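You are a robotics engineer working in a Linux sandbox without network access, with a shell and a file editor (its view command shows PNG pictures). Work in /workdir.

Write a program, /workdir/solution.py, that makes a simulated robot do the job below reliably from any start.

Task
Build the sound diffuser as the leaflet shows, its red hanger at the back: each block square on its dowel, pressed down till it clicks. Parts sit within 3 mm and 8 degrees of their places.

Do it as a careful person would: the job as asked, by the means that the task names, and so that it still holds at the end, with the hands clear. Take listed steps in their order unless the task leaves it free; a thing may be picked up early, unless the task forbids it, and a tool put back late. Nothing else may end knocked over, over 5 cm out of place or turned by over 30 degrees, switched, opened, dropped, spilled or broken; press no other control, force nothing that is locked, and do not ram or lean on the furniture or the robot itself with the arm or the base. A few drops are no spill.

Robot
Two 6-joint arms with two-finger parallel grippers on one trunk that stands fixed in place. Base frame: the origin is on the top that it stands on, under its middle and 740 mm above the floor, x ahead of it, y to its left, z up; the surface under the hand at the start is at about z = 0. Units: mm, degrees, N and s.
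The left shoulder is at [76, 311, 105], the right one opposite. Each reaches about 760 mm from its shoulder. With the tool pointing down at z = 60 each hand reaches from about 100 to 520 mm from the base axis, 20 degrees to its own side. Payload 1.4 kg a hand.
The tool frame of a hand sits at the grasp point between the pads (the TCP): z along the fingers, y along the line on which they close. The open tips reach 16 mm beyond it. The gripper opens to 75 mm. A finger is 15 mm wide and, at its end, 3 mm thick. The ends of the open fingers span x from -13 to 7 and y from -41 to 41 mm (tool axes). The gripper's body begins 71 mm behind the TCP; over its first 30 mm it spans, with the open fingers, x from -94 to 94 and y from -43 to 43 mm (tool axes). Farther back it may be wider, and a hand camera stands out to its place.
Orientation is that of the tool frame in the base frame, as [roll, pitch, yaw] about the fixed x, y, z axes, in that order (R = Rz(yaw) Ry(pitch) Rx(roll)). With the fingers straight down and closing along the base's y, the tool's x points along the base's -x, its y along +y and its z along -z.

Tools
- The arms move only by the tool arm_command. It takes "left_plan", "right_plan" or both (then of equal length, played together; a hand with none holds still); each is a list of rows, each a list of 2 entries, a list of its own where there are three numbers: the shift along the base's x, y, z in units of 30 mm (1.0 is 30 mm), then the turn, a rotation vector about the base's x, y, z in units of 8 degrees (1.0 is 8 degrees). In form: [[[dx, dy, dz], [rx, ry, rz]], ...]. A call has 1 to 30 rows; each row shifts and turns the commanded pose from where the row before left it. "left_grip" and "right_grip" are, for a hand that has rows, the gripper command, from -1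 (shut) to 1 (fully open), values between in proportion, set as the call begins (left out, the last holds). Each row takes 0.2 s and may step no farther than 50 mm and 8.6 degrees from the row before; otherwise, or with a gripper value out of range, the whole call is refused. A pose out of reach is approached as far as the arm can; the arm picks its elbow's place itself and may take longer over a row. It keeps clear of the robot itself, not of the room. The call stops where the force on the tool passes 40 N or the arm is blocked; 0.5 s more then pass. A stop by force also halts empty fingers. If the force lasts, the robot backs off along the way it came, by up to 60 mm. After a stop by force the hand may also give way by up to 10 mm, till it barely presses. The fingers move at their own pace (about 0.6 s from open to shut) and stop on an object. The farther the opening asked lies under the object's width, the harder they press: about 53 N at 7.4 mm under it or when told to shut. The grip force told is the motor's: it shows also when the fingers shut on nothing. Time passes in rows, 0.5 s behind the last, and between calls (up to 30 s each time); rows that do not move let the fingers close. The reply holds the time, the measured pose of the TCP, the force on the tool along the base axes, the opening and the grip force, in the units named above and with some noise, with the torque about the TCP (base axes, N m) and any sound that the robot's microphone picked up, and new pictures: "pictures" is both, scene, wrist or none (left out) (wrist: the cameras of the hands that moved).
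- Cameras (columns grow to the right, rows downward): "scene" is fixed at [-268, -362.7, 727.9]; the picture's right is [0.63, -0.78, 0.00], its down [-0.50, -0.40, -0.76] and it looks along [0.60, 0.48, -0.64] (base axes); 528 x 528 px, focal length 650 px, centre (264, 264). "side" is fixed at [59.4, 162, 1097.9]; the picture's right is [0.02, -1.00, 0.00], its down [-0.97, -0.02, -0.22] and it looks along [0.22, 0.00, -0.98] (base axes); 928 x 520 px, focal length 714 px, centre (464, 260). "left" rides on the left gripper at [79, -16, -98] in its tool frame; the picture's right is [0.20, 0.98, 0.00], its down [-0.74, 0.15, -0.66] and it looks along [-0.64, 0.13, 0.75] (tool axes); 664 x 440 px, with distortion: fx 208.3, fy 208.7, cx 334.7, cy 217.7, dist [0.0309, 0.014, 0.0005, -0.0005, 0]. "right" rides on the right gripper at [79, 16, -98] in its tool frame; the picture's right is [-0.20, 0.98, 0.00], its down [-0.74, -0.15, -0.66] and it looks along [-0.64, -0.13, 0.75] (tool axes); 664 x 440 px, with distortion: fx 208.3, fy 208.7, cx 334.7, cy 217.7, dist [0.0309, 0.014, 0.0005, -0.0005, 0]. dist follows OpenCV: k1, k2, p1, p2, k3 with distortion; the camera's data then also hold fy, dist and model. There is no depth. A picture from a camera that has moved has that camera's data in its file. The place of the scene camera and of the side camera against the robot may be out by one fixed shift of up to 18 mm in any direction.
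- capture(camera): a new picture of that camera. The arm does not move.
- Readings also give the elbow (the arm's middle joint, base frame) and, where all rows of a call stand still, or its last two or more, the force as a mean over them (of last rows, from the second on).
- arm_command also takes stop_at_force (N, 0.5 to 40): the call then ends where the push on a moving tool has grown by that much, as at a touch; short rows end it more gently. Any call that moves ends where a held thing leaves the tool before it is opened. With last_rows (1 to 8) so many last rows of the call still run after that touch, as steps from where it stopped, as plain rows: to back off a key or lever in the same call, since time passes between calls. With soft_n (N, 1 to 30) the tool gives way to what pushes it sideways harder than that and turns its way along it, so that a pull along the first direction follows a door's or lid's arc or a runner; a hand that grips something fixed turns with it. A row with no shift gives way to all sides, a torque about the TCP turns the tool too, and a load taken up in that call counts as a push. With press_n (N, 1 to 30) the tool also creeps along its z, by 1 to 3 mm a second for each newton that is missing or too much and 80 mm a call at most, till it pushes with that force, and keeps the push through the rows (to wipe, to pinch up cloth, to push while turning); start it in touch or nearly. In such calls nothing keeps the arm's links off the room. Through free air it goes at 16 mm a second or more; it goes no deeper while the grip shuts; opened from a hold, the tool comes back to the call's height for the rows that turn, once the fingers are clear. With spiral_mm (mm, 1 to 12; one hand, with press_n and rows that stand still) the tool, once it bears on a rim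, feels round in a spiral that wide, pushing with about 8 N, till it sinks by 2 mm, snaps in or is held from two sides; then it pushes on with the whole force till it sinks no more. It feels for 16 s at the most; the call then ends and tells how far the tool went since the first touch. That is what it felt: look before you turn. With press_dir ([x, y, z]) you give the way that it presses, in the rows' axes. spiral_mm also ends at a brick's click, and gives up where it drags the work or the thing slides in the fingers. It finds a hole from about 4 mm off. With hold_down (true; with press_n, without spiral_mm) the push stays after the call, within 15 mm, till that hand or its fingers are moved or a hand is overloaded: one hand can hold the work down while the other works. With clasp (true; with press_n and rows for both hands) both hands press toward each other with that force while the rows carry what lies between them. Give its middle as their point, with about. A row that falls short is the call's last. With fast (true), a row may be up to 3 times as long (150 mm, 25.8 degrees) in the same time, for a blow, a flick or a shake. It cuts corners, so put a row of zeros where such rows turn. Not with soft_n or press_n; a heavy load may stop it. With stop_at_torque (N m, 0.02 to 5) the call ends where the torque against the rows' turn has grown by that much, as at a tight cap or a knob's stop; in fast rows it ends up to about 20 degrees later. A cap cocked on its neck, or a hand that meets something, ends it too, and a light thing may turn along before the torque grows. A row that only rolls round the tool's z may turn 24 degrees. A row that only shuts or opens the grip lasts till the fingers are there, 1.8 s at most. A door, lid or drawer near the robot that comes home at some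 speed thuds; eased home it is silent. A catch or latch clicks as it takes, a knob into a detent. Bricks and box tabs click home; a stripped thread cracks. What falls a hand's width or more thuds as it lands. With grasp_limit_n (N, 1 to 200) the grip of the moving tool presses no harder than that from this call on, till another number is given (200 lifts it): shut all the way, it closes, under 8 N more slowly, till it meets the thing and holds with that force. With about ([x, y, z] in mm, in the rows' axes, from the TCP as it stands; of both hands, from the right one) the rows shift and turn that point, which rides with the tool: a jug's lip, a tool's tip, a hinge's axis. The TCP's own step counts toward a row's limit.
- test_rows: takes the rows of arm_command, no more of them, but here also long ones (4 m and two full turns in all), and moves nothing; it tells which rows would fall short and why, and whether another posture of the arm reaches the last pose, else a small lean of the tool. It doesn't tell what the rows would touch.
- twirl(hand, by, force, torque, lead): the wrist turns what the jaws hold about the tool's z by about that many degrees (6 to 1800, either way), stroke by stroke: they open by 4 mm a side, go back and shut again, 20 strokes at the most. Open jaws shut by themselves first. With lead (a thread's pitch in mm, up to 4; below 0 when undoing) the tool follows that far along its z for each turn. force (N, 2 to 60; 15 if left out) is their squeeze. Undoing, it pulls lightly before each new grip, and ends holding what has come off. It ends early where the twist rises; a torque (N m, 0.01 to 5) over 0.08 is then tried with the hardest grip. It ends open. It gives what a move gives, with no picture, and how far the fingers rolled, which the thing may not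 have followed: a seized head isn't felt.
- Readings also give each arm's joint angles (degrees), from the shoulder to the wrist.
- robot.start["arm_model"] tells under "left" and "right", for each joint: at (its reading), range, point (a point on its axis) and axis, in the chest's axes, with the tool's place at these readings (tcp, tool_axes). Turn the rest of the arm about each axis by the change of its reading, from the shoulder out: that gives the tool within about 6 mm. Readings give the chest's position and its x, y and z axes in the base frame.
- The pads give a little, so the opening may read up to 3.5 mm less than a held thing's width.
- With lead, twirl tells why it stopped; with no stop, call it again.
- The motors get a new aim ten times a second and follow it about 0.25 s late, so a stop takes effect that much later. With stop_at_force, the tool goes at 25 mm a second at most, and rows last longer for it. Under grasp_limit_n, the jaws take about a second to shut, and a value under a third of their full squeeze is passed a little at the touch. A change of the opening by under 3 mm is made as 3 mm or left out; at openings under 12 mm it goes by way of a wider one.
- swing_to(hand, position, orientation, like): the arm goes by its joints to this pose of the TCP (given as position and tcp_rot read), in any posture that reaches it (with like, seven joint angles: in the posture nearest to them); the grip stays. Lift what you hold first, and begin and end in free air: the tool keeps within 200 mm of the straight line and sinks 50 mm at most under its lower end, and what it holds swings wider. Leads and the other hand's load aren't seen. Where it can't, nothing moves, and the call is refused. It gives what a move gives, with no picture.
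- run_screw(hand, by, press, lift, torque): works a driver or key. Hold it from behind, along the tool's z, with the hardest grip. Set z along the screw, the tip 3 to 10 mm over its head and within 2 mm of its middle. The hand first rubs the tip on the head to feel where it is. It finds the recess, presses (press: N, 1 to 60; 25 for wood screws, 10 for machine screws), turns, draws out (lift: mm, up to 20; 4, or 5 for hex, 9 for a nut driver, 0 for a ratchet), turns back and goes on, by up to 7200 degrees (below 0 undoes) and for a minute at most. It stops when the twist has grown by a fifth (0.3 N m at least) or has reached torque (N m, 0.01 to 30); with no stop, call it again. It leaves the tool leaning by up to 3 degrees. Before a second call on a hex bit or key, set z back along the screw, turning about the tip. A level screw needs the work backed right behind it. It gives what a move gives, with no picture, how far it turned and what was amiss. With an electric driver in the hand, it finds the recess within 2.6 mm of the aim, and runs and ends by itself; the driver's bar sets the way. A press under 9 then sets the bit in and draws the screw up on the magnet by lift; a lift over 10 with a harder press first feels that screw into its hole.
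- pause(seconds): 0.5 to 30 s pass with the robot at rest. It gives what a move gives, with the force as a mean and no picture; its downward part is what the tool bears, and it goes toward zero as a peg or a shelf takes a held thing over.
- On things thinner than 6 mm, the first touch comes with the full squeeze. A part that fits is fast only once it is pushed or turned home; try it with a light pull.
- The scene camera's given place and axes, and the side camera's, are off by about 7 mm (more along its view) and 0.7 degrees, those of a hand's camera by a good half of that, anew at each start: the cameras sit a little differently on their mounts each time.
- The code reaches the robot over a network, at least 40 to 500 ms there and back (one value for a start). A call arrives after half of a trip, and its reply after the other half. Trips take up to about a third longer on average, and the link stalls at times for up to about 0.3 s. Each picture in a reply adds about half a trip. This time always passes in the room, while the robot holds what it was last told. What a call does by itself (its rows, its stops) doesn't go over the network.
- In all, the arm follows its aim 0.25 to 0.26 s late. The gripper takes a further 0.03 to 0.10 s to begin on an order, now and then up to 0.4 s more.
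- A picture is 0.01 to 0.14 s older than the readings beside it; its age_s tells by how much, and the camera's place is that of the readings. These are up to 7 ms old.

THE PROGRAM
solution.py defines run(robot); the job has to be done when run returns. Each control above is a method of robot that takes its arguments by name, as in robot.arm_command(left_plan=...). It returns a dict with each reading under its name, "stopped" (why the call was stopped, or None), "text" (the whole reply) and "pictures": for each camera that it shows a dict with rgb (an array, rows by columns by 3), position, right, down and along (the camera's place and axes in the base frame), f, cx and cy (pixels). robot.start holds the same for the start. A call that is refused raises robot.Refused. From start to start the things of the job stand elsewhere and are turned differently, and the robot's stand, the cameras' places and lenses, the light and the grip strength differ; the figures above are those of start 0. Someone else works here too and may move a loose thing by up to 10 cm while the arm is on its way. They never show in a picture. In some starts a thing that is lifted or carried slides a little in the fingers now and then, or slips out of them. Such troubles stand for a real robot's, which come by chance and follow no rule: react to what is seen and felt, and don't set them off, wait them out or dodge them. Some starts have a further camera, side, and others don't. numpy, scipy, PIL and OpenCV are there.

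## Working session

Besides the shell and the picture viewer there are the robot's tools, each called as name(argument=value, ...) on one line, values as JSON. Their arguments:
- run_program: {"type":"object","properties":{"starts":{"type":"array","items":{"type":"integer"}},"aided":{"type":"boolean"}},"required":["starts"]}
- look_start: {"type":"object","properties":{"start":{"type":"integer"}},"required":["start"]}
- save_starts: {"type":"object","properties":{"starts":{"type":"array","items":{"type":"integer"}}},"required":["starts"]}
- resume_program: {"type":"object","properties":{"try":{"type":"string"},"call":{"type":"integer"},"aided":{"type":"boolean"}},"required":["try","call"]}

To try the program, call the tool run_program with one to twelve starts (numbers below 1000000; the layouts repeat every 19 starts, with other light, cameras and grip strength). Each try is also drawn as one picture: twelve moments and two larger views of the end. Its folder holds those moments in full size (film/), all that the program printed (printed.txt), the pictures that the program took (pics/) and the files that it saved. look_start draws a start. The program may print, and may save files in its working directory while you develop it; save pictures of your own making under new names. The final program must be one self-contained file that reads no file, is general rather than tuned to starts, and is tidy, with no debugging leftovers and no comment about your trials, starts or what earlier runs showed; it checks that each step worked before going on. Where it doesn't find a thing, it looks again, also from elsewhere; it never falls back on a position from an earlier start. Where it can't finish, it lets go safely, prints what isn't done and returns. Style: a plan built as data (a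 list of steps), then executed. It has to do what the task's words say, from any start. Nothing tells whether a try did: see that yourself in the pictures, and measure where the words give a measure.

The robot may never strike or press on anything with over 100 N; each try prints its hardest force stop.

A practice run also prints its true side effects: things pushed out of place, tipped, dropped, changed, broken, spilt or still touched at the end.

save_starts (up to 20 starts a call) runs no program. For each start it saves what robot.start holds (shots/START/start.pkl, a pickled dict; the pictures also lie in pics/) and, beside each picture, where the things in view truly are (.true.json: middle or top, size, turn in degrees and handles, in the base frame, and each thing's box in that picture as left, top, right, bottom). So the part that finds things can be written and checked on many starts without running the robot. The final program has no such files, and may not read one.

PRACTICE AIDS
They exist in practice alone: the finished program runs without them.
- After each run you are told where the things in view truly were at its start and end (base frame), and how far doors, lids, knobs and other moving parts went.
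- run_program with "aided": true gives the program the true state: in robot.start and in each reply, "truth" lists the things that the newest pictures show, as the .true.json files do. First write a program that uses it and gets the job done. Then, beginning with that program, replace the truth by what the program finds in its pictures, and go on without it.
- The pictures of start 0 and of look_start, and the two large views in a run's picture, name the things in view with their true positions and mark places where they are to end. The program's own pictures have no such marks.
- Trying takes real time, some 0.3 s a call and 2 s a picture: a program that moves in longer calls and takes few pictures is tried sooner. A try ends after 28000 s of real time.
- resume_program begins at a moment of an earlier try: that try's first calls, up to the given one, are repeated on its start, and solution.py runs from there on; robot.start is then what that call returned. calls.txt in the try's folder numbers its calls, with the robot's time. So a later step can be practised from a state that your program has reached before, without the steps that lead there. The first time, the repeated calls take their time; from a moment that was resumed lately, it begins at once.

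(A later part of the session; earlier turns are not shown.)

```bash
cd /workdir; cat src/6_room.py src/7_plan.py
```

```text
# ----------------------------------------------------------------------------- keeping clear

CELL = 4.0
MAP = np.array([[-140.0, -560.0], [720.0, 880.0]])
POSTS = ((0, 0, 80), (60, 300, 60), (60, -300, 105))  # the camera's pole, the left arm's foot, the other arm: x, y, radius
FLAT_THINGS = 9.0  # the height of trays and boards
PANEL_OUTLINE = np.vstack([box_edges(np.r_[PANEL_HALF, 0], "wood", 20.0)[:, :3], CORNERS * np.r_[PANEL_HALF, 0],
                           HANGER.mean(0) + CORNERS * (HANGER[1] - HANGER[0]) / 2]) * (1, 1, 0)
FAR = 40.0  # distances count up to this
BODY = np.array(  # the hand behind its fingers, as balls in the tool's frame: x, y, z, radius
    [(x, y, -78, 10) for x in (-87, -65, -43, -20, 3) for y in (-38, -13, 13, 38)]
    + [(-44, 0, z, 32) for z in (-105, -135, -165)] + [(-44, 0, z, 38) for z in (-205, -245)]
    + [(x, 0, -114, 12) for x in (0, 25, 50)], float)


def balls(points, radius=0.0):
    return np.c_[points.reshape(-1, 3), np.full(points.size // 3, radius)]


def hand_balls(hand, width):
    return np.vstack([balls(finger_points(width)), BODY, (88, -16 * SIDE[hand], -108, 21)])


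def block_balls(colour, pose=np.eye(4)):
    steps = np.stack(np.meshgrid(*[(-1, 0, 1)] * 3), -1).reshape(-1, 3)
    return balls(apply(pose, steps * block_half(colour)))


def distance_map(blocked):
    return cv2.distanceTransform((~blocked).astype(np.uint8), cv2.DIST_L2, 5) * CELL - CELL / 2


def cells(points):
    return (points[..., :2] - MAP[0]) / CELL


def patches(mask):
    """A mask's larger patches."""
    _, labels, stats, _ = cv2.connectedComponentsWithStats(cv2.morphologyEx(np.uint8(mask), cv2.MORPH_OPEN, np.ones((3, 3))))
    areas = stats[1:, cv2.CC_STAT_AREA]
    return np.isin(labels, 1 + np.nonzero(areas > 0.3 * areas.max(initial=0))[0])


class Room:
    """A map of the table, the trays and the leaflet, and how near things come to what stands there."""

    def __init__(self, world):
        self.world = world
        self.grid = np.stack(np.meshgrid(*(np.arange(low, high, CELL) for low, high in MAP.T), [0.0]), -1)[:, :, 0]
        self.table, self.paper, self.wood, self.bare, self.to_edge = np.zeros((5,) + self.grid.shape[:2], np.float32)
        self.to_leaflet = np.full_like(self.table, 999)
        self.failures = []  # hands and tool poses that have led to trouble

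    def learn(self, view):
        pixels = view.project(self.grid)
        table, paper, cream, wood = (sample(view.shows[m], pixels) for m in ("table", "paper", "cream", "wood"))
        weight = 0.6 * sample(view.clear, pixels) * np.exp(-(norm(self.grid - view.pose[:3, 3]) / 520) ** 4)
        for known, seen in ((self.table, table), (self.paper, paper), (self.wood, wood)):
            known += weight * (seen - (table + paper + cream + wood) * known)
        self.bare = (cv2.medianBlur(self.table, 3) > np.maximum(0.3, self.paper)).astype(np.float32)
        top = patches(self.bare)
        self.to_edge = distance_map(~(np.maximum.accumulate(top) & np.maximum.accumulate(top[::-1])[::-1]))
        sheet = np.uint8(patches((self.paper > np.maximum(0.2, self.table)) & (self.grid[..., 0] > 420)))
        if sheet.any():
            fill(sheet, np.argwhere(sheet)[:, ::-1])
            self.to_leaflet = distance_map(sheet > 0)

    def trays(self):
        return (cv2.medianBlur(self.wood, 3) > 0.6) & (self.to_edge > 0)

    def obstacles(self, skip=None, lost=True):
        world = self.world
        boxes = [(b.pose, block_half(b.colour)) for b in world.loose() if b is not skip]
        for thing in world.lost() if lost else ():  # may be anywhere near where it was
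            blocks, reach = (world.seated().values(), 240) if thing is world.panel else ([thing], 110)
            boxes.append((rigid(thing.last), np.array([reach, reach, FLOOR + max([WIDTH] + [HEIGHT[b.colour] for b in blocks])])))
        if world.panel.pose is not None and skip is not world.panel:
            pose = world.panel.pose
            boxes += world.panel_boxes(pose)[1:] + [(pose, np.r_[PANEL_HALF, RIM_TOP])]
            boxes += [(pose @ rigid(slot_place(slot)), np.array([DOWEL_RADIUS, DOWEL_RADIUS, DOWEL_TOP]))
                      for slot in SLOTS if slot not in world.seated()]
        return boxes

    def clearance(self, hand, poses, shape, skip=None, walls=0.0):
        """For each pose, how far the balls of a shape keep from everything; walls count that much farther."""
        if len(poses) > 1500:
            return np.concatenate([self.clearance(hand, part, shape, skip, walls) for part in np.array_split(poses, 2)])
        points = apply(poses.astype(np.float32), shape[:, :3].astype(np.float32)).reshape(-1, 3)
        (x, y, z), radii = points.T.copy(), np.tile(shape[:, 3].astype(np.float32), len(poses))
        leaflet = FAR * 3 - sample(FAR * 3 - self.to_leaflet, cells(points - 0.2 * np.outer(z, X)))
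        wall = np.minimum.reduce([leaflet] + [np.hypot(x - px, y - py * SIDE[hand]) - radius for px, py, radius in POSTS])
        nearest = np.minimum(wall + walls, z - FLAT_THINGS * (sample(self.bare, cells(points)) < 0.99))
        for pose, half in self.obstacles(skip):
            reach = abs(pose[:3, :3]) @ half + FAR
            near = np.nonzero((abs(y - pose[1, 3]) - radii < reach[1]) & (z - radii < pose[2, 3] + reach[2]))[0]
            near = near[abs(x[near] - pose[0, 3]) - radii[near] < reach[0]]
            nearest[near] = np.minimum(nearest[near], box_distance(points[near], pose, half))
        return np.minimum((nearest - radii).reshape(len(poses), len(shape)).min(1), FAR)

    def setbacks(self, hand, tools):
        """How often tool poses much like these have led to trouble."""
        return sum((norm(tools[:, :3, 3] - T[:3, 3]) < 35) & ((tools[:, :3, :3] * T[:3, :3]).sum((1, 2)) > 2.85)
                   for failed, T in self.failures if failed == hand)

    def elbow_room(self, floor, moving=None):
        """A map of the distance to the nearest place that isn't free floor of this kind; the panel may be moving."""
        taken, own = (floor < 0.5).astype(np.uint8), np.zeros(floor.shape, np.uint8)
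        fill(own, cells(apply(self.world.panel.pose, PANEL_OUTLINE)))
        taken[cv2.dilate(own, np.ones((7, 7) if moving else (1, 1))) > 0] = not moving
        for block in self.world.loose():
            fill(taken, cells(apply(block.pose, CORNERS * block_half(block.colour))))
        return distance_map(taken > 0)


# -------------------------------------------------------------------------------------- planning

RELEASE = 52.0  # the opening that just frees a block
REGRASP = 8.0  # the cost of one more move, against those of tight room and stretched joints
USUAL_PUSH = 26.0  # N that click most blocks home
PANEL_AHEAD = 335.0  # so far ahead, the hands have room over all of its dowels
QUARTERS = rigid(R=spin(2, (0, 90, 180, 270)))


@lru_cache(None)
def grasps(colour):
    """Tool poses in a block's frame, and what each costs."""
    half = block_half(colour)
    heights = sorted({end * max(half[2] - depth, 0) for depth in (9, 14, 20, 32) for end in (1, -1)})
    tilt, z = (a.ravel() for a in np.meshgrid(np.arange(-180, 180, 5), heights))
    x = -4 * np.sin(np.radians(tilt)) * (abs(wrap(tilt, 180)) > 42)
    holds = tool_pose(np.c_[x, 0 * x, z], 0, tilt) @ rigid(-PAD)
    free = (box_distance(apply(holds, BODY[:, :3]), np.eye(4), half) - BODY[:, 3]).min(1) > 10
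    return holds[free], np.interp(half[2] - abs(z[free]), (9, 14, 20), (1.5, 0.6, 0))


def tilt_of(holds):
    return np.degrees(np.arccos(np.clip(-holds[..., 2, 2], -1, 1)))


def leeway(world, hand, tools):
    return slack(ik(world.base(hand), tools) - world.offset(hand))


def cramped(hand, tools, points, force):
    """From 0 to 1: how far a push with that force would aim the camera into the arm's own foot."""
    aimed = fk(BASE[hand], leaning(BASE[hand], ik(BASE[hand], tools), points, force)) @ MOUNT[hand]
    return np.nan_to_num(np.clip((80 - norm((aimed - BASE[hand])[:, :2, 3])) / 30, 0, 1))


def hold_costs(room, hand, block, places, holds, lift, push=0):
    """What it costs to have the hand on a block at each place in each hold, and the tool poses for that."""
    tools = (places[:, None] @ QUARTERS)[:, None] @ holds[:, None]
    flat, cost = tools.reshape(-1, 4, 4), np.full(tools.shape[:3], np.inf)
    index = np.nonzero((flat[:, 2, 2] < -0.3) & (abs(flat[:, 2, 1]) < 0.75))[0]
    spare = np.minimum(leeway(room.world, hand, flat[index]) - 3, leeway(room.world, hand, raised(flat[index], lift)) - 1.5)
    index, spare = index[spare > 0], spare[spare > 0]
    if len(index):
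        clear = room.clearance(hand, flat[index], hand_balls(hand, RELEASE), block)
        cost.flat[index] = np.where(clear > 1.5, 14 * np.exp(-clear / 3.5) + 5 * np.exp(-spare / 5), np.inf)
        cost.flat[index] += 3 * room.setbacks(hand, flat[index]) + 4 * flat[index, 2, 1] ** 2
        if push:
            cost.flat[index] += 10 * cramped(hand, flat[index], places[index // cost[0].size, :3, 3], push)
    return cost.min(2), np.take_along_axis(tools, cost.argmin(2)[..., None, None, None], 2)[:, :, 0]


def free_spots(room, near, count=12):
    """Places on the table and the trays, well apart, where a block can be set down on its way from near to the panel."""
    grid = room.grid[::3, ::3].reshape(-1, 3)
    table, tray = (sample(room.elbow_room(floor), cells(grid)) for floor in (room.bare, room.trays()))
    grid, space = grid + np.outer(tray > table, Z * TRAY_TOP), np.maximum(table, tray)
    reach = np.array([norm((grid - BASE[hand][:3, 3])[:, :2]) for hand in HANDS])
    roomy = (space > 54) & (grid[:, 0] > 130) & (reach.min(0) > 190) & (reach.min(0) < 450)
    worth = np.minimum(space, 75) + 0.3 * np.minimum(sample(room.to_edge, cells(grid)), 120) - 0.04 * detour(room, near, grid)
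    worth, spots = np.where(roomy, worth, -np.inf), []
    while len(spots) < count and np.isfinite(worth.max()):
        spots.append(grid[worth.argmax()])
        worth[norm(grid - spots[-1]) < 75] = -np.inf
    return np.reshape(spots, (-1, 3))


def detour(room, start, points):
    return norm((points - start)[:, :2]) + norm((points - room.world.panel.pose[:3, 3])[:, :2])


def gates(world, slot):
    """What a block passes on its way down to a slot: the tops of the blocks around and then the dowel's,
    each as the place over the slot where its foot has most room."""
    around = [(slot_place(other) - slot_place(slot), HEIGHT[b.colour]) for other, b in world.seated().items()
              if abs(np.subtract(other, slot)).max() == 1]
    shifts, result = np.array([(x, y, 0) for x in (-1.2, 0, 1.2) for y in (-1.2, 0, 1.2)]), []
    for level in sorted({height for _, height in around}, reverse=True):
        gaps = np.array([abs(place - shifts).max(1) - WIDTH for place, height in around if height >= level])
        result.append(shifts[np.argmin(np.exp(-gaps).sum(0) + 0.01 * norm(shifts))] + Z * level)
    return result + [Z * (DOWEL_TOP - FLOOR)]


def entry_height(world, slot):
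    return gates(world, slot)[0][2]


class Journey:
    """The cheapest way for a block to a free dowel of its colour, if need be by way of the table:
    to change hands, to stand it up or to take a better hold."""

    def __init__(self, room, block, origin):
        self.room, self.world, self.block, self.origin = room, room.world, block, origin
        self.slots = [s for s in SLOTS if LEAFLET[s[0]][s[1]] == block.colour and s not in self.world.seated()]
        self.holds, self.hold_cost = grasps(block.colour)
        costs = np.array([self.seat_costs(hand, self.holds) for hand in HANDS])
        least = np.minimum((costs + self.hold_cost).min((0, 2)), 15)
        self.delay = 1.3 * (least.max() - least)  # the hardest slots come first, while there is most room
        self.onward = dict(zip(HANDS, (costs + self.delay[:, None]).min(1)))
        self.stages = self.remaining = None

    def seat_costs(self, hand, holds):
        tilt = tilt_of(holds) * np.sign(-holds[:, 2, 0])
        awkward = np.where((tilt > -12) & (tilt < 42), 0.003 * (tilt - 17) ** 2, np.inf)
        return awkward + np.array([hold_costs(self.room, hand, self.block, (self.world.panel.pose @ self.world.seat(slot))[None],
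                                              holds, entry_height(self.world, slot) + 20, USUAL_PUSH)[0][0] for slot in self.slots])

    def stage(self):
        """Works out what remains to be done from each way of resting on a free spot."""
        height, here = HEIGHT[self.block.colour], self.origin
        rests = np.concatenate([rigid(Z * height / 2, spin(2, np.arange(0, 90, 22.5))),
                                rigid(Z * WIDTH / 2, spin(2, np.arange(0, 360, 22.5)) @ spin(1, 90))])
        self.stages = (rigid(free_spots(self.room, here)[:, None]) @ rests).reshape(-1, 4, 4)
        effort = REGRASP + 0.004 * detour(self.room, here, self.stages[:, :3, 3])
        costs = {hand: hold_costs(self.room, hand, self.block, self.stages, self.holds, 30)[0] for hand in HANDS}
        for _ in range(3):
            self.remaining = effort + np.min([(costs[h] + self.hold_cost + self.onward[h]).min(1) for h in HANDS], 0)
            for hand in HANDS:
                by_table = np.min(costs[hand] + self.remaining[:, None], 0, initial=np.inf)
                self.onward[hand] = np.minimum(self.onward[hand], by_table)

    def pick(self, hands=HANDS):
        """The cost of the whole way, the hand that picks the block and its pose."""
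        options = []
        for hand in hands:
            cost, tools = hold_costs(self.room, hand, self.block, self.block.pose[None], self.holds, 30)
            total = cost[0] + self.hold_cost + self.onward[hand]
            options.append((total.min(), hand, tools[0, total.argmin()]))
        best = min(options, key=lambda option: option[0])
        if best[0] > REGRASP + 3 and self.stages is None:
            self.stage()
            return self.pick(hands)
        return best

    def destination(self):
        """For the block as it is held: a slot, or None for the table, and its pose there."""
        hand, hold = self.block.hand, inv(self.block.pose)[None]
        costs = self.seat_costs(hand, hold)[:, 0] + self.delay + (np.inf if self.block.askew else 0)
        if costs.min() > REGRASP + 2:
            if self.stages is None:
                self.stage()
            by_table = hold_costs(self.room, hand, self.block, self.stages, hold, 30)[0][:, 0]
            costs = np.r_[costs, by_table + np.minimum(self.remaining, 99)]
        best = costs.argmin()
        if np.isinf(costs[best]):
            raise Trouble("the block can't be set down as it is held")
        if best >= len(self.slots):
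            return None, self.stages[best - len(self.slots)]
        return self.slots[best], self.world.panel.pose @ self.world.seat(self.slots[best])


def route(room, hand, start, goal, shape, margin):
    """Joint angles that lead up, across and down again, as low as leaves that margin."""
    def clearance(stops):
        return room.clearance(hand, fk(base, densify(np.array(stops), 2.5)), shape, walls=15).min()

    base = room.world.base(hand)
    ends = [(q, fk(base, q)[2, 3], min(clearance([q]), margin) - 3) for q in (start, goal)]
    low, best = min(height for _, height, _ in ends), (-np.inf, None)
    for rise, back in sorted(itertools.product((0, 25, 50, 80, 115, 155, 200), (0, 60, -60, 130)), key=norm):
        level = low + rise
        legs = [[q] + [lifted(base, q, z) for z in np.linspace(height, level, 4)[1:] if z > height] for q, height, _ in ends]
        across = [lifted(base, q, level, back) for q in (start, goal)]
        spare = min([clearance(leg) - need for leg, (_, _, need) in zip(legs, ends)]
                    + [clearance([legs[0][-1], *across, legs[1][-1]]) - margin])
        if spare > best[0] + 1:
            best = spare, legs[0][1:] + across + legs[1][::-1]
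        if spare >= 0:
            break
    if best[0] < -margin:
        raise Trouble("there is no clear way")
    return best[1]


def panel_path(room):
    """The panel's way: to where it has room to turn, round to its heading, and on to where the hands reach it well."""
    pose = room.world.panel.pose
    angle = wrap(HEADING - heading(pose))
    turns = spin(2, heading(pose) + np.linspace(0, angle, 2 + int(abs(angle) / 5)))
    centres = pose[:3, 3] + np.array([(x, y, 0) for x in range(-120, 121, 6) for y in range(-150, 151, 6)])
    swept = cells(centres[:, None, None] + PANEL_OUTLINE @ flip(turns))
    space = np.minimum(sample(room.elbow_room(room.bare, moving=True), swept).min(2), 16)
    leaflet = np.minimum(sample(room.to_leaflet, swept).min(2), 32)
    goal = centres[np.argmax(space[:, -1] + 0.5 * leaflet[:, -1] - 0.1 * abs(centres[:, 0] - PANEL_AHEAD) - 0.03 * centres[:, 1])]
    pivot = centres[np.argmax(space.min(1) + 0.3 * leaflet.min(1) - 0.02 * (norm(centres - pose[:3, 3]) + 2 * norm(centres - goal)))]
    return np.concatenate([straight(pose, rigid(pivot, turns[0]), 4), rigid(pivot, turns[1:]),
                           straight(rigid(pivot, turns[-1]), rigid(goal, turns[-1]), 4)[1:]])


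def panel_stroke(room):
    """The hand and the tool poses that take the panel farthest along its way, held by its middle dowels."""
    world, path = room.world, panel_path(room)
    options = []
    for hand, yaw, tilt in itertools.product(HANDS, (90, 270), (12, 4, 22)):
        tools = path @ tool_pose(Z * (FLOOR + 3.5), yaw, tilt) @ rigid((-3, 0, -16))
        spare = np.minimum(leeway(world, hand, tools), leeway(world, hand, raised(tools, 35))) - 3
        clear = room.clearance(hand, tools, hand_balls(hand, 66), world.panel) - 5
        count = np.argmin(np.r_[np.minimum(spare, clear) > 0, False])
        if count:
            options.append((count + 0.02 * min(spare[:count].min(), 10), hand, tools[:count]))
    if not options:
        raise Trouble("the panel is out of reach")
    return max(options, key=lambda option: option[0])[1:]


def viewpoints(hand, target, yaws, heights=np.arange(150, 221, 10)):
    """Tool poses whose camera has the target just ahead of the fingers, and how awkward each is."""
    yaw, tilt, roll, z = (a.ravel() for a in np.meshgrid(yaws, np.arange(-20, 41, 4), np.arange(-24, 25, 6), heights))
    R = tool_pose(0 * Z, yaw, tilt, roll)[:, :3, :3]
    sight, eye = R @ (-0.34, 0, 0.94), R @ MOUNT[hand][:3, 3]
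    tools = rigid(target + sight * ((z + eye[:, 2] - target[2]) / sight[:, 2])[:, None] - eye, R)
    good = slack(ik(BASE[hand], tools)) > 5
    return tools[good], (abs(tilt) + 0.7 * abs(roll) - 0.25 * z)[good]
```

```bash
cd /workdir; cat src/1_geometry.py src/5_arm.py
```

```text
"""Builds the sound diffuser: turns the panel's hanger to the back, then sets the blocks on their
dowels in the leaflet's order.

The hands' cameras do all the seeing. One filter fits the outlines of the panel and the blocks to
each picture and so learns both where the things are and how far each arm is from its readings.
Lengths are in mm, angles in degrees, poses are 4 x 4 matrices in the base frame.
"""
import itertools
from functools import lru_cache

import cv2
import numpy as np
from scipy.ndimage import gaussian_filter1d, maximum_filter1d
from scipy.spatial.transform import Rotation

# ---------------------------------------------------------------------------------- the product

HEIGHT = {"cream": 30.0, "orange": 50.0, "blue": 70.0, "brown": 90.0}
WIDTH = 40.0
LEAFLET = (  # seen from above, the hanger beyond the first row
    ("blue", "cream", "brown", "orange", "blue", "cream"),
    ("orange", "brown", "cream", "blue", "cream", "brown"),
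    ("brown", "cream", "blue", "orange", "brown", "orange"),
)
HEADING = -90.0  # of the panel's rows when its hanger is at the back
PITCH = 42.0
PANEL_HALF = np.array([133.0, 70.0])  # its own axes: x along the rows, y toward the hanger
UNDERSIDE, FLOOR, RIM_TOP, DOWEL_TOP = 4.4, 14.0, 20.0, 27.6
RIM_WIDTH, DOWEL_RADIUS = 5.85, 3.7
HANGER = np.array([[-21.6, 70.0, 4.0], [21.6, 97.6, 6.0]])
SLOTS = tuple(itertools.product(range(3), range(6)))


def slot_place(slot):
    return np.array([(slot[1] - 2.5) * PITCH, (1 - slot[0]) * PITCH, 0.0])


# ------------------------------------------------------------------------------------- geometry

X, Y, Z = np.eye(3)
CORNERS = np.array(list(itertools.product((-1.0, 1.0), repeat=3)))


def rigid(p=(0, 0, 0), R=np.eye(3)):
    p, R = np.asarray(p, float), np.asarray(R, float)
    T = np.zeros(np.broadcast_shapes(p.shape[:-1], R.shape[:-2]) + (4, 4))
    T[..., :3, :3], T[..., :3, 3], T[..., 3, 3] = R, p, 1
    return T


def spin(axis, angle):
    """Rotation about the x (0), y (1) or z (2) axis."""
    a = np.radians(np.asarray(angle, float))
    i, j = (axis + 1) % 3, (axis + 2) % 3
    R = np.zeros(a.shape + (3, 3))
    R[..., axis, axis] = 1
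    R[..., i, i] = R[..., j, j] = np.cos(a)
    R[..., j, i], R[..., i, j] = np.sin(a), -np.sin(a)
    return R


def turn(vector):
    return Rotation.from_rotvec(vector, degrees=True).as_matrix()


def rotvec(R):
    return Rotation.from_matrix(R).as_rotvec(degrees=True)


def flip(M):
    return np.swapaxes(M, -1, -2)


def inv(T):
    R = flip(T[..., :3, :3])
    return rigid(-(R @ T[..., :3, 3, None])[..., 0], R)


def apply(T, points):
    return points @ flip(T[..., :3, :3]) + (T[..., None, :3, 3] if T.ndim > 2 else T[:3, 3])


def about(twist, centre):
    """The motion that turns by twist[3:] about centre and shifts by twist[:3]."""
    R = turn(twist[..., 3:])
    return rigid(centre - R @ centre + twist[..., :3], R)


def norm(v):
    return np.linalg.norm(v, axis=-1)


def gap(A, B):
    """The shift and turn that lead from pose A to pose B."""
    return np.concatenate([B[..., :3, 3] - A[..., :3, 3], rotvec(B[..., :3, :3] @ flip(A[..., :3, :3]))], -1)


def heading(T):
    return np.degrees(np.arctan2(T[1, 0], T[0, 0]))


def wrap(angle, period=360):
    return (angle + period / 2) % period - period / 2


def box_distance(points, pose, half):
    """Signed distance of points from a box."""
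    d = np.abs((points - pose[:3, 3]) @ pose[:3, :3]) - half
    return norm(np.maximum(d, 0)) + np.minimum(d.max(-1), 0)


# ------------------------------------------------------------------------------------- the arms

HANDS = ("left", "right")
SIDE = {"left": 1, "right": -1}
BASE = {hand: rigid((60.0, 300.0 * SIDE[hand], 105.0)) for hand in HANDS}  # the arms' feet, as the readings have them
LINKS = np.array([[0, 0, 0], [20, 0, 0], [0, 0, 264], [245, 0, 60], [74, 0, 0], [0, 0, 0.0]])
AXES = (2, 1, 1, 1, 2, 0)
FLANGE = rigid((166.3, 0, -44), spin(1, 90))
LIMITS = np.array([[-96, 96], [-88, 118], [-68, 85], [-88, 88], [-88, 88], [-118, 118.0]])
MOUNT = {"left": rigid((78.7, -16.1, -98), turn((-34.3, -28.0, 74.7))),
         "right": rigid((78.7, 16.3, -98), turn((-29.5, -36.2, 96.8)))}
OPEN = 75.0
PAD = np.array([1.0, 0.0, 10.0])  # the middle of the grip, in the tool's frame


def tool_pose(p, yaw=0.0, tilt=0.0, roll=0.0):
    """Fingers down, closing across the direction yaw and pointing that way by tilt."""
    return rigid(p, spin(2, yaw) @ spin(1, 180 - np.asarray(tilt, float)) @ spin(0, roll))


def frames(base, q):
    """The frames of the six joints and of the tool."""
    T, chain = base, []
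    for i, axis in enumerate(AXES):
        T = T @ rigid(LINKS[i], spin(axis, q[..., i]))
        chain.append(T)
    return chain + [T @ FLANGE]


def fk(base, q):
    return frames(base, q)[-1]


def ik(base, T):
    """Joint angles for tool poses, elbow up; NaN out of reach."""
    F = inv(base) @ T @ inv(FLANGE)
    w = F[..., :3, 3]
    swing = np.arctan2(w[..., 1], w[..., 0])
    R = spin(2, -np.degrees(swing)) @ F[..., :3, :3]
    pitch = np.arctan2(-R[..., 2, 0], R[..., 0, 0])
    upper, fore, wrist = norm(LINKS[2:5])
    r = norm(w[..., :2]) - LINKS[1, 0] - wrist * np.cos(pitch)
    z = w[..., 2] + wrist * np.sin(pitch)
    d = np.hypot(r, z)
    with np.errstate(invalid="ignore"):
        shoulder = np.arctan2(r, z) - np.arccos((upper ** 2 + d ** 2 - fore ** 2) / (2 * upper * d))
        elbow = np.arccos((d ** 2 - upper ** 2 - fore ** 2) / (2 * upper * fore))
    elbow = elbow - np.arctan2(LINKS[3, 0], LINKS[3, 2])
    return np.degrees(np.stack([swing, shoulder, elbow, pitch - shoulder - elbow,
                                np.arcsin(np.clip(R[..., 1, 0], -1, 1)),
                                np.arctan2(-R[..., 1, 2], R[..., 1, 1])], -1))


def slack(q):
    """How far the joints are from their ends."""
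    return np.nan_to_num(np.minimum(q - LIMITS[:, 0], LIMITS[:, 1] - q).min(-1), nan=-99.0)


def joint_twists(base, q, centre):
    """Shift of centre and turn of the tool for one degree of each joint (6 x 6)."""
    chain = frames(base, q)
    axes = np.stack([T[..., :3, axis] for T, axis in zip(chain, AXES)], -2)
    points = np.stack([T[..., :3, 3] for T in chain[:6]], -2)
    return flip(np.concatenate([np.radians(np.cross(axes, centre[..., None, :] - points)), axes], -1))


def finger_points(width):
    """Points on both fingers (2 x n x 3): triangular plates that thicken toward the hand."""
    points = []
    for z, far, thick in ((16, -2, 3), (9, -9, 4.5), (2, -16, 6.5), (-6, -24, 10), (-16, -34, 15),
                          (-28, -48, 21), (-40, -67, 27), (-50, -92, 31), (-70, -92, 31)):
        for x in np.linspace(8, far, 2 + int((8 - far) / 14)):
            points += [(x, width / 2, z), (x, width / 2 + thick, z)]
    return np.array([points, points]) * np.array([[[1, 1, 1]], [[1, -1, 1]]])




# ---------------------------------------------------------------------------------- moving an arm

BAND = np.array([0.3, 0.9, 0.75, 0.55, 0.72, 0.55])  # how far friction lets each joint trail its aim
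STIFFNESS = np.radians([80e3, 80e3, 80e3, 10e3, 10e3, 10e3])  # of the joints, N mm a degree
STILL = [[0, 0, 0], [0, 0, 0]]


class Trouble(Exception):
    """A step didn't work."""


def straight(A, B, count=12):
    """Poses on the straight way from A to B."""
    return about(np.linspace(0, 1, count + 1)[:, None] * gap(A, B), A[:3, 3]) @ A


def raised(T, height):
    return rigid(Z * height) @ T


def within(q, margin):
    return np.clip(q, LIMITS[:, 0] + margin, LIMITS[:, 1] - margin)


def densify(stops, step=1.5):
    """Joint angles at small steps through the given ones."""
    return np.vstack([stops[:1]] + [np.linspace(a, b, 2 + int(abs(b - a).max() / step))[1:]
                                    for a, b in zip(stops, stops[1:])])


def lifted(base, q, level, back=0.0):
    """Joint angles with the tool raised to a level and drawn toward the arm's foot; the tool may lean more."""
    T = fk(base, q)
    out = (T - base)[:3, 3] * (1, 1, 0)
    back = min(back, max(norm(out) - 230, 0))
    for more in (0, 20, 50, 100):
        angles = ik(base, rigid(Z * max(level - T[2, 3], 0) - out / norm(out) * (back + more)) @ T)
        if np.isfinite(angles).all():
            return np.clip(angles, np.minimum(q, LIMITS[:, 0] + 4), np.maximum(q, LIMITS[:, 1] - 4))
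    return q


def leaning(base, q, point, force):
    """The aims that make an arm at q push straight down at a point with about that force."""
    torques = -force * np.degrees(joint_twists(base, q, point)[..., 2, :])
    return q + torques / STIFFNESS + BAND * np.clip(torques / 1500, -1, 1)


class Arm:
    """One arm. It takes and tells true poses, and keeps count of the aim that its rows have set."""

    def __init__(self, robot, world, hand):
        self.robot, self.world, self.hand = robot, world, hand
        self.note(robot.start)
        self.aim, self.doubt, self.band = self.q.copy(), np.full(6, 0.2), BAND.copy()
        self.white = self.stop = None
        self.parked = self.clicked = False

    def note(self, reply):
        angles = Rotation.from_euler("xyz", reply[self.hand + "_tcp_rot"], degrees=True)
        self.q = ik(BASE[self.hand], rigid(reply[self.hand + "_position"], angles.as_matrix()))
        self.width = reply[self.hand + "_gripper_width"]
        self.reply = reply

    @property
    def joints(self):
        return self.q + self.world.offset(self.hand)

    @property
    def pose(self):
        return self.world.tool(self.hand, self.q)

    def solve(self, tools):
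        """True joint angles for true poses."""
        return ik(self.world.base(self.hand), tools)

    def rows(self, aims):
        poses, rows = fk(BASE[self.hand], np.vstack([self.aim, aims])), []
        for step in map(gap, poses, poses[1:]):
            parts = 1 + int(max(norm(step[:3]) / 48, norm(step[3:]) / 8.3))
            rows += [[(step[:3] / 30 / parts).tolist(), (step[3:] / 8 / parts).tolist()]] * parts
        return rows

    def send(self, rows, **options):
        """Sends one call; False if it was stopped, which leaves the aim where the arm is."""
        self.note(self.robot.arm_command(**{self.hand + "_plan": rows}, **options))
        self.clicked |= "snap" in str(self.reply.get("heard"))
        self.stop = self.reply["stopped"] or ("out of reach" if "out of reach" in self.reply["text"] else None)
        if self.stop:
            self.aim, self.doubt = self.q.copy(), np.ones(6)
        return not self.stop

    def command(self, aims=(), rest=2, width=None):
        """Sends rows through these aims; False if they were stopped."""
        aims = within(np.reshape(aims, (-1, 6)), 0.4)
        rows = self.rows(aims) + [STILL] * rest
        grip = {} if width is None else {self.hand + "_grip": float(np.clip(2 * width / OPEN - 1, -1, 1))}
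        done = all(self.send(rows[start:start + 30], **grip) for start in range(0, len(rows), 30))
        if done and len(aims):
            self.aim = aims[-1]
        return done

    def learn(self, way):
        """After a free move that each joint ended this way (-1, 0, 1): learns its sag and its friction."""
        miss = (self.aim - self.q - way * self.band) * abs(way)
        self.doubt += 0.002 + (miss / 5) ** 2
        gain = abs(way) * self.doubt / (self.doubt + 0.04)
        self.aim, self.doubt = self.aim - gain * miss, (1 - gain) * self.doubt
        self.band = np.clip(self.band + 0.06 * way * np.clip(miss, -0.5, 0.5), 0.5 * BAND, 1.8 * BAND)

    def follow(self, stops, speed=36.0, rest=3, width=None, free=True):
        """Goes through true joint angles, at speed mm a row, each aim leading by its joint's friction."""
        stops = np.array(stops) - self.world.offset(self.hand)
        if slack(stops).min() < -9:
            raise Trouble("a pose is out of reach")
        path = densify(np.vstack([self.q, within(stops, 1.0)]))
        poses = fk(BASE[self.hand], path)
        steps = gap(poses[:-1], poses[1:])
        length = np.r_[0, np.cumsum(np.maximum(norm(steps[:, :3]) / speed, norm(steps[:, 3:]) / 6.0))]
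        t = np.linspace(0, 1, int(1.2 * length[-1]) + 2)[1:]
        marks = (t - 0.2 * np.sin(2 * np.pi * t) / (2 * np.pi)) * length[-1]
        at, lead, run, aims = self.q, self.aim - self.q, np.zeros(6), []
        for q in np.transpose([np.interp(marks, length, joint) for joint in path.T]):
            step = np.where(abs(q - at) > 0.12, q - at, 0)
            run = np.where(run * step < 0, step, run + step)
            at, lead = at + step, np.where(step, np.sign(step) * self.band, lead)
            aims.append(at + lead)
        done = self.command(aims, rest, width)
        if done and free:
            self.learn(np.sign(run) * (abs(run) > 0.3))
        return done

    def nudge(self, steps, free=True):
        """Turns some joints a little and leaves the others' aims as they are."""
        way = np.sign(steps)
        done = self.command([np.where(way, self.q + steps + way * self.band, self.aim)], rest=3)
        if done and free:
            self.learn(way)
        return done

    def thread(self, point, target):
        """Lowers a point of the tool through a target just below it. Joints start with a jerk, so swing
        and wrist line it up first and the shoulder alone takes it through."""
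        for remaining in range(7, -1, -1):
            here = apply(self.pose, point)
            moves = joint_twists(self.world.base(self.hand), self.joints, here)[:3, [0, 1, 3]]
            swing, drop, wrist = np.linalg.solve(moves / norm(moves.T), target - here)
            steps = np.array([swing, min(drop - 4.5, 0), wrist])
            if abs(steps).max() > 9:
                return True
            steps *= (abs(steps) > (0.65, 2.2, 0.8)) * (remaining > 0)
            through = not steps[[0, 2]].any()
            if through:
                steps[1] = drop + 5
            done = self.nudge(np.eye(6)[:, [0, 1, 3]] @ (steps / norm(moves.T)), free=not through)
            if through or not done:
                break
        return done

    def glide(self, goal, speed=20.0, **options):
        """Goes straight to a true pose."""
        return self.follow(self.solve(straight(self.pose, goal))[1:], speed, **options)

    def lift(self, height):
        levels = self.pose[2, 3] + np.linspace(0, height, 5)[1:]
        return self.follow([lifted(self.world.base(self.hand), self.joints, z) for z in levels], 16, 1, free=False)

    def settle(self, goal, point=0 * Z, tries=2):
        """Goes to a true pose and makes up for what friction leaves over, as judged at a point of the tool."""
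        done = self.glide(goal)
        for _ in range(tries):
            error = gap(self.pose @ rigid(point), goal @ rigid(point))
            if not done or (norm(error[:2]) < 1.5 and abs(error[2]) < 2 and norm(error[3:]) < 1):
                break
            done = self.follow([self.solve(goal)])
        return done

    def feel_round(self):
        """Presses down lightly and feels round for a way in; a last touch ends a push that found none."""
        if self.send([STILL] * 2, press_n=9, press_dir=[0, 0, -1], spiral_mm=3):
            self.send([[[0, 0, -1], [0, 0, 0]]], stop_at_force=1)

    def pressing(self, force, point):
        """The aims for leaning straight down with about that force at a point of the tool."""
        aims = leaning(self.world.base(self.hand), self.joints, apply(self.pose, point), force)
        return within(aims - self.world.offset(self.hand), 0.4)

    def reaches(self, aims):
        return "hand would fall short" not in self.robot.test_rows(**{self.hand + "_plan": self.rows(aims)})["text"]

    def relax(self):
        self.command([self.q])

    def grip(self, width):
        self.command(width=width, rest=4)
        self.doubt += 0.02

    def look(self):
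        picture = self.robot.capture(camera=self.hand)["pictures"][self.hand]
        view = View(picture, self.hand, self.q, self.width, self.white)
        self.white = view.white
        self.world.place_view(view)
        return view
```

```bash
cd /workdir; cat src/3_world.py
```

```text
# ------------------------------------------------------------------------------- what is where

FINGER_TIPS = np.array([[7.0, 38.8, 16.0], [7.0, -38.8, 16.0]])
WORK_AREA = np.array([[110.0, -470.0], [560.0, 790.0]])
ARM_DOUBT = [1.2, 1.2, 1.2, 2.5, 2.5, 3.0] + [4.0] * 3 + [0.4] * 3  # joint offsets, camera mount
PLAY = [0.15, 0.12, 0.15, 0.2, 0.2, 0.2]  # what changes in the joints from one pose to the next
BASE_DOUBT = [8.0, 3.0, 3.0, 0.4, 0.6, 0.0]
ARM_SAG = np.eye(24)[1] - np.eye(24)[22]  # the shoulder hangs a degree low, the foot leans a degree back


class Thing:
    """The panel or a block. A block's z runs from its hole to its top."""

    def __init__(self, colour, index):
        self.colour, self.span = colour, slice(index, index + 6)
        self.pose = None  # in the base frame; in the tool's frame while a hand holds it
        self.hand = self.slot = None
        self.home = False  # pressed down on its dowel
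        self.checked = False  # a picture has shown it there
        self.origin = None  # where it was picked up
        self.sure = 0.0  # the evidence that the hole is at -z
        self.last = None  # where it was when it got lost
        self.alarms = 0  # how often a look has cast doubt on its place
        self.misses = 0  # how often it has failed to go onto a dowel
        self.askew = False  # its place between the fingers is known only roughly


def lever(point, axes, centre):
    """Turns a twist about point, given in axes, into a twist about centre in the base frame."""
    M = np.kron(np.eye(2), axes)
    M[:3, 3:] = np.radians(np.cross(axes.T, centre - point)).T
    return M


class World:
    """A Kalman filter over the arms' errors and the poses of the panel and the blocks."""

    def __init__(self):
        self.panel = Thing("wood", 48)
        colours = [colour for row in LEAFLET for colour in row]
        self.blocks = [Thing(colour, 54 + 6 * i) for i, colour in enumerate(colours)]
        self.arm = {hand: 24 * i for i, hand in enumerate(HANDS)}
        self.errors = {hand: ARM_SAG.copy() for hand in HANDS}
        self.cov = np.diag(np.square((ARM_DOUBT + PLAY + BASE_DOUBT) * 2 + [1.0] * 114))
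        self.rng = np.random.default_rng(0)

    def offset(self, hand):
        return self.errors[hand][:6] + self.errors[hand][12:18]

    def base(self, hand):
        return about(self.errors[hand][18:], BASE[hand][:3, 3]) @ BASE[hand]

    def tool(self, hand, q):
        return fk(self.base(hand), q + self.offset(hand))

    def mount(self, hand):
        return about(self.errors[hand][6:12], MOUNT[hand][:3, 3]) @ MOUNT[hand]

    def place_view(self, view):
        view.place(self.tool(view.hand, view.q), self.mount(view.hand))

    def loose(self):
        return [b for b in self.blocks if b.pose is not None and b.slot is None and b.hand is None]

    def missing(self):
        return [b for b in self.blocks if b.pose is None and b.slot is None]

    def lost(self):
        return [t for t in [self.panel] + self.blocks if t.pose is None and t.slot is None and t.last is not None]

    def held(self, hand):
        return next((b for b in self.blocks if b.hand == hand), None)

    def seated(self):
        return {b.slot: b for b in self.blocks if b.slot is not None}

    def seat(self, slot):
        """A block's pose on the panel, in the panel's frame."""
        return rigid(slot_place(slot) + Z * (FLOOR + HEIGHT[LEAFLET[slot[0]][slot[1]]] / 2))

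    def on_dowel(self, block, slot):
        """Whether a block that seems loose has slid down the dowel of a free slot of its colour."""
        if block.slot is not None or slot in self.seated() or LEAFLET[slot[0]][slot[1]] != block.colour:
            return False
        pose = inv(self.panel.pose @ self.seat(slot)) @ block.pose
        return norm(pose[:3, 3]) < 7 and abs(pose[2, 2]) > 0.99 and abs(wrap(heading(pose), 90)) < 6

    def located(self, thing, view):
        return self.tool(view.hand, view.q) @ thing.pose if thing.hand else thing.pose

    def block_pose(self, block, view):
        """Where a block is while the view is taken; None if that isn't known."""
        if block.slot is not None:
            return None if self.panel.pose is None else self.panel.pose @ self.seat(block.slot)
        return self.located(block, view) if block.hand in (None, view.hand) else None

    def panel_boxes(self, pose):
        return [(pose @ rigid(Z * (FLOOR + UNDERSIDE) / 2), np.r_[PANEL_HALF, (FLOOR - UNDERSIDE) / 2])] + [
            (pose @ self.seat(slot), block_half(b.colour)) for slot, b in self.seated().items()]

    def boxes(self, view):
        """All that may hide something from the view."""
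        boxes = [] if self.panel.pose is None else self.panel_boxes(self.panel.pose)
        blocks = self.loose() + [b for b in self.blocks if b.hand == view.hand]
        return boxes + [(self.located(b, view), block_half(b.colour)) for b in blocks]

    def shape(self, thing):
        if thing is not self.panel:
            return block_edges(thing.colour)
        return np.vstack([panel_edges()] + [moved_edges(self.seat(slot), block_edges(b.colour, 8.0))
                                            for slot, b in self.seated().items()])

    def shown(self, view, thing):
        edges = moved_edges(self.located(thing, view), self.shape(thing))
        return visible_edges(view, edges, self.boxes(view))

    def reset(self, thing, pose, doubt):
        """Gives a thing a new pose that owes nothing to earlier pictures."""
        thing.pose = pose
        self.restart(thing.span, doubt)

    def lose(self, thing, where):
        thing.pose = thing.hand = thing.slot = None
        thing.last, thing.checked = where * (1, 1, 0), False

    def restart(self, span, doubt):
        self.cov[span], self.cov[:, span] = 0, 0
        self.cov[span, span] = np.diag(np.square(doubt))

    def loosen(self, thing, doubt):
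        self.cov[thing.span, thing.span] += np.diag(np.square(doubt))

    def forget_play(self, hand, scale):
        self.errors[hand][12:18] = 0
        self.restart(slice(self.arm[hand] + 12, self.arm[hand] + 18), scale * np.array(PLAY))

    def shift(self, step):
        for hand, start in self.arm.items():
            self.errors[hand] += step[start:start + 24]
        for thing in [self.panel] + self.blocks:
            if thing.pose is not None:
                thing.pose = about(step[thing.span], thing.pose[:3, 3]) @ thing.pose

    def sensitivity(self, view, thing, centre):
        """How the thing (None: the room) twists about centre, against the camera, with each unknown."""
        S, start = np.zeros((6, len(self.cov))), self.arm[view.hand]
        axes = self.tool(view.hand, view.q)[:3, :3]
        S[:, start + 6:start + 12] = -lever(view.pose[:3, 3], axes, centre)
        if thing is not None:
            S[:, thing.span] = lever(self.located(thing, view)[:3, 3], axes if thing.hand else np.eye(3), centre)
        if thing is None or not thing.hand:
            base = self.base(view.hand)
            S[:, start:start + 6] = S[:, start + 12:start + 18] = -joint_twists(base, view.q + self.offset(view.hand), centre)
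            S[:, start + 18:start + 24] = -lever(base[:3, 3], np.eye(3), centre)
        return S

    def constrain(self, H, residual, sigma):
        gain = self.cov @ H.T @ np.linalg.inv(H @ self.cov @ H.T + np.diag(np.square(sigma)))
        self.shift(gain @ residual)
        self.cov = self.cov - gain @ H @ self.cov

    def learn_mount(self, views):
        """Ties the camera's place on the hand to where it sees the fingertips."""
        view, seen = views[0], finger_tips(views)

        def tips(error):
            mount = about(error, MOUNT[view.hand][:3, 3]) @ MOUNT[view.hand]
            return view.pixels(apply(inv(mount), FINGER_TIPS)).ravel()

        error, start = self.errors[view.hand][6:12], self.arm[view.hand] + 6
        if seen is None or abs(norm(seen[0] - seen[1]) / norm(np.subtract(*tips(error).reshape(2, 2))) - 1) > 0.12:
            return
        H = np.zeros((4, len(self.cov)))
        H[:, start:start + 6] = np.transpose([tips(error + e) - tips(error) for e in np.eye(6)])
        self.constrain(H, seen.ravel() - tips(error), [0.8] * 4)

    def coarse_step(self, view, things, whose):
        """A wide search for the twist of things, ascribed to one of them or (None) to the camera."""
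        self.place_view(view)
        edges = [e[outline] for e, outline in (self.shown(view, thing) for thing in things)]
        if sum(map(len, edges)) < 12:
            return np.zeros(len(self.cov))
        edges = np.vstack(edges)
        centre = np.median(edges[:, :3], axis=0)
        S = self.sensitivity(view, whose, centre)
        spread = S @ self.cov @ S.T + 1e-3 * np.eye(6)
        step = self.cov @ S.T @ np.linalg.solve(spread, seek([(view, edges)], centre, 2 * spread, self.rng))
        self.shift(step)
        return step

    def absorb(self, view, things, sought=(), play=1.0):
        """Fits things to the view and takes in what it tells; the sought ones may be farther off."""
        self.forget_play(view.hand, play)
        step = np.zeros(len(self.cov))
        steady = [t for t in things if t not in sought and not t.hand]
        if steady:
            step += self.coarse_step(view, steady, None)
        for thing in sought:
            step += self.coarse_step(view, [thing], thing)
        for reach in (4.0, 3.0, 2.0, 2.0):
            self.place_view(view)
            A, b = np.zeros_like(self.cov), np.zeros(len(step))
            for thing in things:
                edges, outline = self.shown(view, thing)
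                if len(edges) < 6:
                    continue
                offset, gradient, worth = match_edges(view, edges, outline, reach)
                centre = edges[:, :3].mean(0)
                J = np.hstack([gradient, np.radians(np.cross(edges[:, :3] - centre, gradient))])
                weight = worth / (1 + (offset * 3 / reach) ** 2) / np.maximum(1, 0.8 * norm(gradient)) ** 2
                S = self.sensitivity(view, thing, centre)
                A += S.T @ (J.T * weight) @ J @ S
                b += S.T @ (J.T * weight) @ offset
            posterior = np.linalg.solve(np.eye(len(step)) + self.cov @ A, self.cov)
            better = posterior @ (b + A @ step)
            self.shift(better - step)
            step = better
        self.cov = (posterior + posterior.T) / 2
        self.place_view(view)

    def agreement(self, view, thing):
        """How many points of the thing's outline the view should show, and the share that it does."""
        edges, outline = self.shown(view, thing)
        if outline.sum() < 6:
            return 0, 0.0
        offset, _, worth = match_edges(view, edges[outline], outline[outline], 2.0)
        return int(outline.sum()), float(np.mean((abs(offset) < 1.3) & (worth > 0.08)))

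    def closeness(self, view, thing):
        """From 0 to 1: how closely the thing's edges, inner ones too, lie on those of the view."""
        edges, outline = self.shown(view, thing)
        if len(edges) < 20:
            return 0.0
        offset, _, worth = match_edges(view, edges, outline, 2.0)
        return np.mean(worth * np.exp(-offset ** 2 / 2))

    def overall(self, view, things):
        """The share of the outlines that the view shows as expected, a held block aside."""
        counts, parts = np.reshape([self.agreement(view, thing) for thing in things if not thing.hand], (-1, 2)).T
        return (counts @ parts + 10) / (counts.sum() + 10)

    def distance(self, view, thing):
        return norm(self.located(thing, view)[:3, 3] - view.pose[:3, 3])

    def near(self, view):
        return [b for b in self.loose() if self.distance(view, b) < 450]

    def contradicted(self, view, thing):
        count, share = self.agreement(view, thing)
        near = self.distance(view, thing) < (400 if thing is self.panel else 300)
        return near and count >= 12 and share < 0.55

    def observe(self, view, sought=()):
        """Takes in a view. Gives the things that it doesn't show where they were, nor near by."""
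        self.place_view(view)
        blocks, load = self.near(view), self.held(view.hand)
        if load:
            slid = slide_seen(view, self.mount(view.hand), load.pose, load.colour)
            if slid is not None:
                load.pose, load.askew = slid, True
            self.loosen(load, [0.4, 0, 0.4, 0, 0.3, 0])
            blocks += [load] * (not load.askew)
        things = blocks + [self.panel] * (self.panel.pose is not None)
        before = self.state()
        self.absorb(view, things, sought)
        fit, state, play = self.overall(view, things), self.state(), 1.0
        if fit < 0.75:
            self.restore(before)
            self.absorb(view, things, sought, 5.0)
            if self.overall(view, things) > fit + 0.08:
                play = 5.0
            else:
                self.restore(state)
                self.place_view(view)
        odd = [thing for thing in things if thing is not load and self.contradicted(view, thing)]
        if odd:
            self.restore(before)
            self.absorb(view, [t for t in things if t not in odd], [t for t in sought if t not in odd], play)
        gone = [thing for thing in odd if not self.refit(view, thing)]
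        for block in blocks:
            if block not in gone:
                self.read_hole(view, block)
        return gone

    def refit(self, view, thing):
        """Seeks a thing that has shifted a little."""
        before, best = self.state(), (0.7, None)
        for scale in (0.3, 1, 1):
            self.loosen(thing, scale * np.array((10, 10, 0, 0, 0, 10)))
            (count, share), state = self.trial(view, thing)
            self.restore(before)
            if count >= 10 and share > best[0]:
                best = share, state
            if best[0] > 0.85:
                break
        self.restore(best[1] or before)
        self.place_view(view)
        return best[1] is not None

    def read_hole(self, view, block):
        """Weighs which end of the block has the hole, and turns its frame round if it is the other."""
        bottom, top = (hole_evidence(view, face, block.colour, self.boxes(view))
                       for face in end_faces(self.located(block, view), block.colour))
        block.sure = min(block.sure + bottom - top, 6.0)
        if block.sure < 0:
            block.pose, block.sure = block.pose @ rigid(R=spin(0, 180)), -block.sure

    def colour_seen(self, view, block):
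        """The share of a block's upper face that shows its colour; NaN if that is out of sight."""
        pose, half = self.block_pose(block, view), block_half(block.colour)
        up = np.eye(3)[abs(pose[2, :3]).argmax()]
        inside = np.stack(np.meshgrid(*[np.linspace(-0.7, 0.7, 4)] * 3), -1).reshape(-1, 3)
        points = apply(pose, (inside * (1 - up) + up * np.sign(pose[2, :3])) * half)
        points = points[view.sees(points) & ~hidden(points, view.pose[:3, 3], self.boxes(view))]
        return sample(view.shows[block.colour], view.project(points)).mean() if len(points) > 32 else np.nan

    def panel_guesses(self, views, count=4):
        """Poses at which the views show a board of the panel's size with a red hanger."""
        cell = 4.0
        xs, ys = (np.arange(low - 150, high + 150, cell) for low, high in WORK_AREA.T)
        grid = np.stack([*np.meshgrid(xs, ys), np.full((len(ys), len(xs)), FLOOR)], -1)
        pixels = [view.project(grid) for view in views]
        seen = [sample(view.clear, p) * np.exp(-(norm(grid - view.pose[:3, 3]) / 330) ** 4) for view, p in zip(views, pixels)]
        top = {m: (sum(sample(v.shows[m], p) * s for v, p, s in zip(views, pixels, seen))
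                   / (sum(seen) + 0.02)).astype(np.float32) for m in MATERIALS}
        solid = top["wood"] + bool(self.seated()) * sum(top[colour] for colour in HEIGHT)
        offsets = np.stack(np.meshgrid(*[np.arange(-44, 45) * cell] * 2), -1)
        scores = []
        yaws = np.arange(0, 360, 6)
        for yaw in yaws:
            local = offsets @ spin(2, yaw)[:2, :2]
            edge = (abs(local) - PANEL_HALF).max(-1)
            hanger = (abs(local - HANGER.mean(0)[:2]) < (34, 22)).all(-1)
            parts = ((solid - top["table"], edge < -4), (top["table"] - solid, (edge > 6) & (edge < 24)),
                     (2 * top["red"], hanger))
            scores.append(sum(cv2.filter2D(image, -1, (part / part.sum()).astype(np.float32)) for image, part in parts))
        scores, guesses = np.array(scores), []
        for _ in range(count):
            k, j, i = np.unravel_index(scores.argmax(), scores.shape)
            guesses.append(rigid((xs[i], ys[j], 0), spin(2, yaws[k])))
            scores[abs(wrap(yaws - yaws[k])) < 30, max(j - 10, 0):j + 11, max(i - 10, 0):i + 11] = -9
        return guesses

    def trial(self, view, thing):
        """Tries to fit the thing to the view; gives its agreement and the state that would result."""
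        before = self.state()
        self.absorb(view, [thing], [thing])
        result = self.agreement(view, thing), self.state()
        self.restore(before)
        return result

    def state(self):
        things = [self.panel] + self.blocks
        return self.cov.copy(), {hand: e.copy() for hand, e in self.errors.items()}, [t.pose for t in things]

    def restore(self, state):
        self.cov, self.errors = state[0].copy(), {hand: e.copy() for hand, e in state[1].items()}
        for thing, pose in zip([self.panel] + self.blocks, state[2]):
            thing.pose = pose

    def lock_on(self, views, tries=3):
        """The best fit of the panel among the views nearest to it, as its worth and its state."""
        def size(view):
            self.place_view(view)
            edges, outline = self.shown(view, self.panel)
            return (1 / norm(edges[outline, :3] - view.pose[:3, 3])).sum()

        results = [self.trial(view, self.panel) for view in sorted(views, key=size, reverse=True)[:tries]]
        return max(((share * min(count / 80, 1), state) for (count, share), state in results), key=lambda r: r[0])

    def find_panel(self, views):
        for view in views:
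            self.place_view(view)
        results = []
        for guess in self.panel_guesses(views):
            self.reset(self.panel, guess, [12, 12, 0.1, 0.03, 0.03, 4])
            worth, state = self.lock_on(views, 2)
            before = self.state()
            self.restore(state)
            results.append((worth * min(1, 0.4 + self.hanger_seen(views)), state))
            self.restore(before)
            if results[-1][0] > 0.75:
                break
        worth, state = max(results, key=lambda r: r[0])
        if worth < 0.55:
            self.panel.pose = None
            return False
        self.restore(state)
        return True

    def hanger_seen(self, views):
        """The share of red where the hanger should show; 1 if it is nowhere in sight."""
        points = apply(self.panel.pose, HANGER.mean(0) + np.array([[x, y, 2] for x in (-13, 13) for y in (0, 7)]))
        shares = []
        for view in views:
            self.place_view(view)
            if (view.sees(points) & ~hidden(points, view.pose[:3, 3], self.boxes(view))).all():
                shares.append(sample(view.shows["red"], view.project(points)).mean())
        return max(shares, default=1.0)

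    def calibrate(self, views):
        """Learns an arm's errors from its views of the panel, the nearest first."""
        worth, state = self.lock_on(views)
        if worth < 0.5:
            return False
        self.restore(state)
        for view in sorted(views, key=lambda v: norm(v.pose[:2, 3] - self.panel.pose[:2, 3])):
            (count, share), state = self.trial(view, self.panel)
            if count > 40 and share > 0.6:
                self.restore(state)
        return True
```

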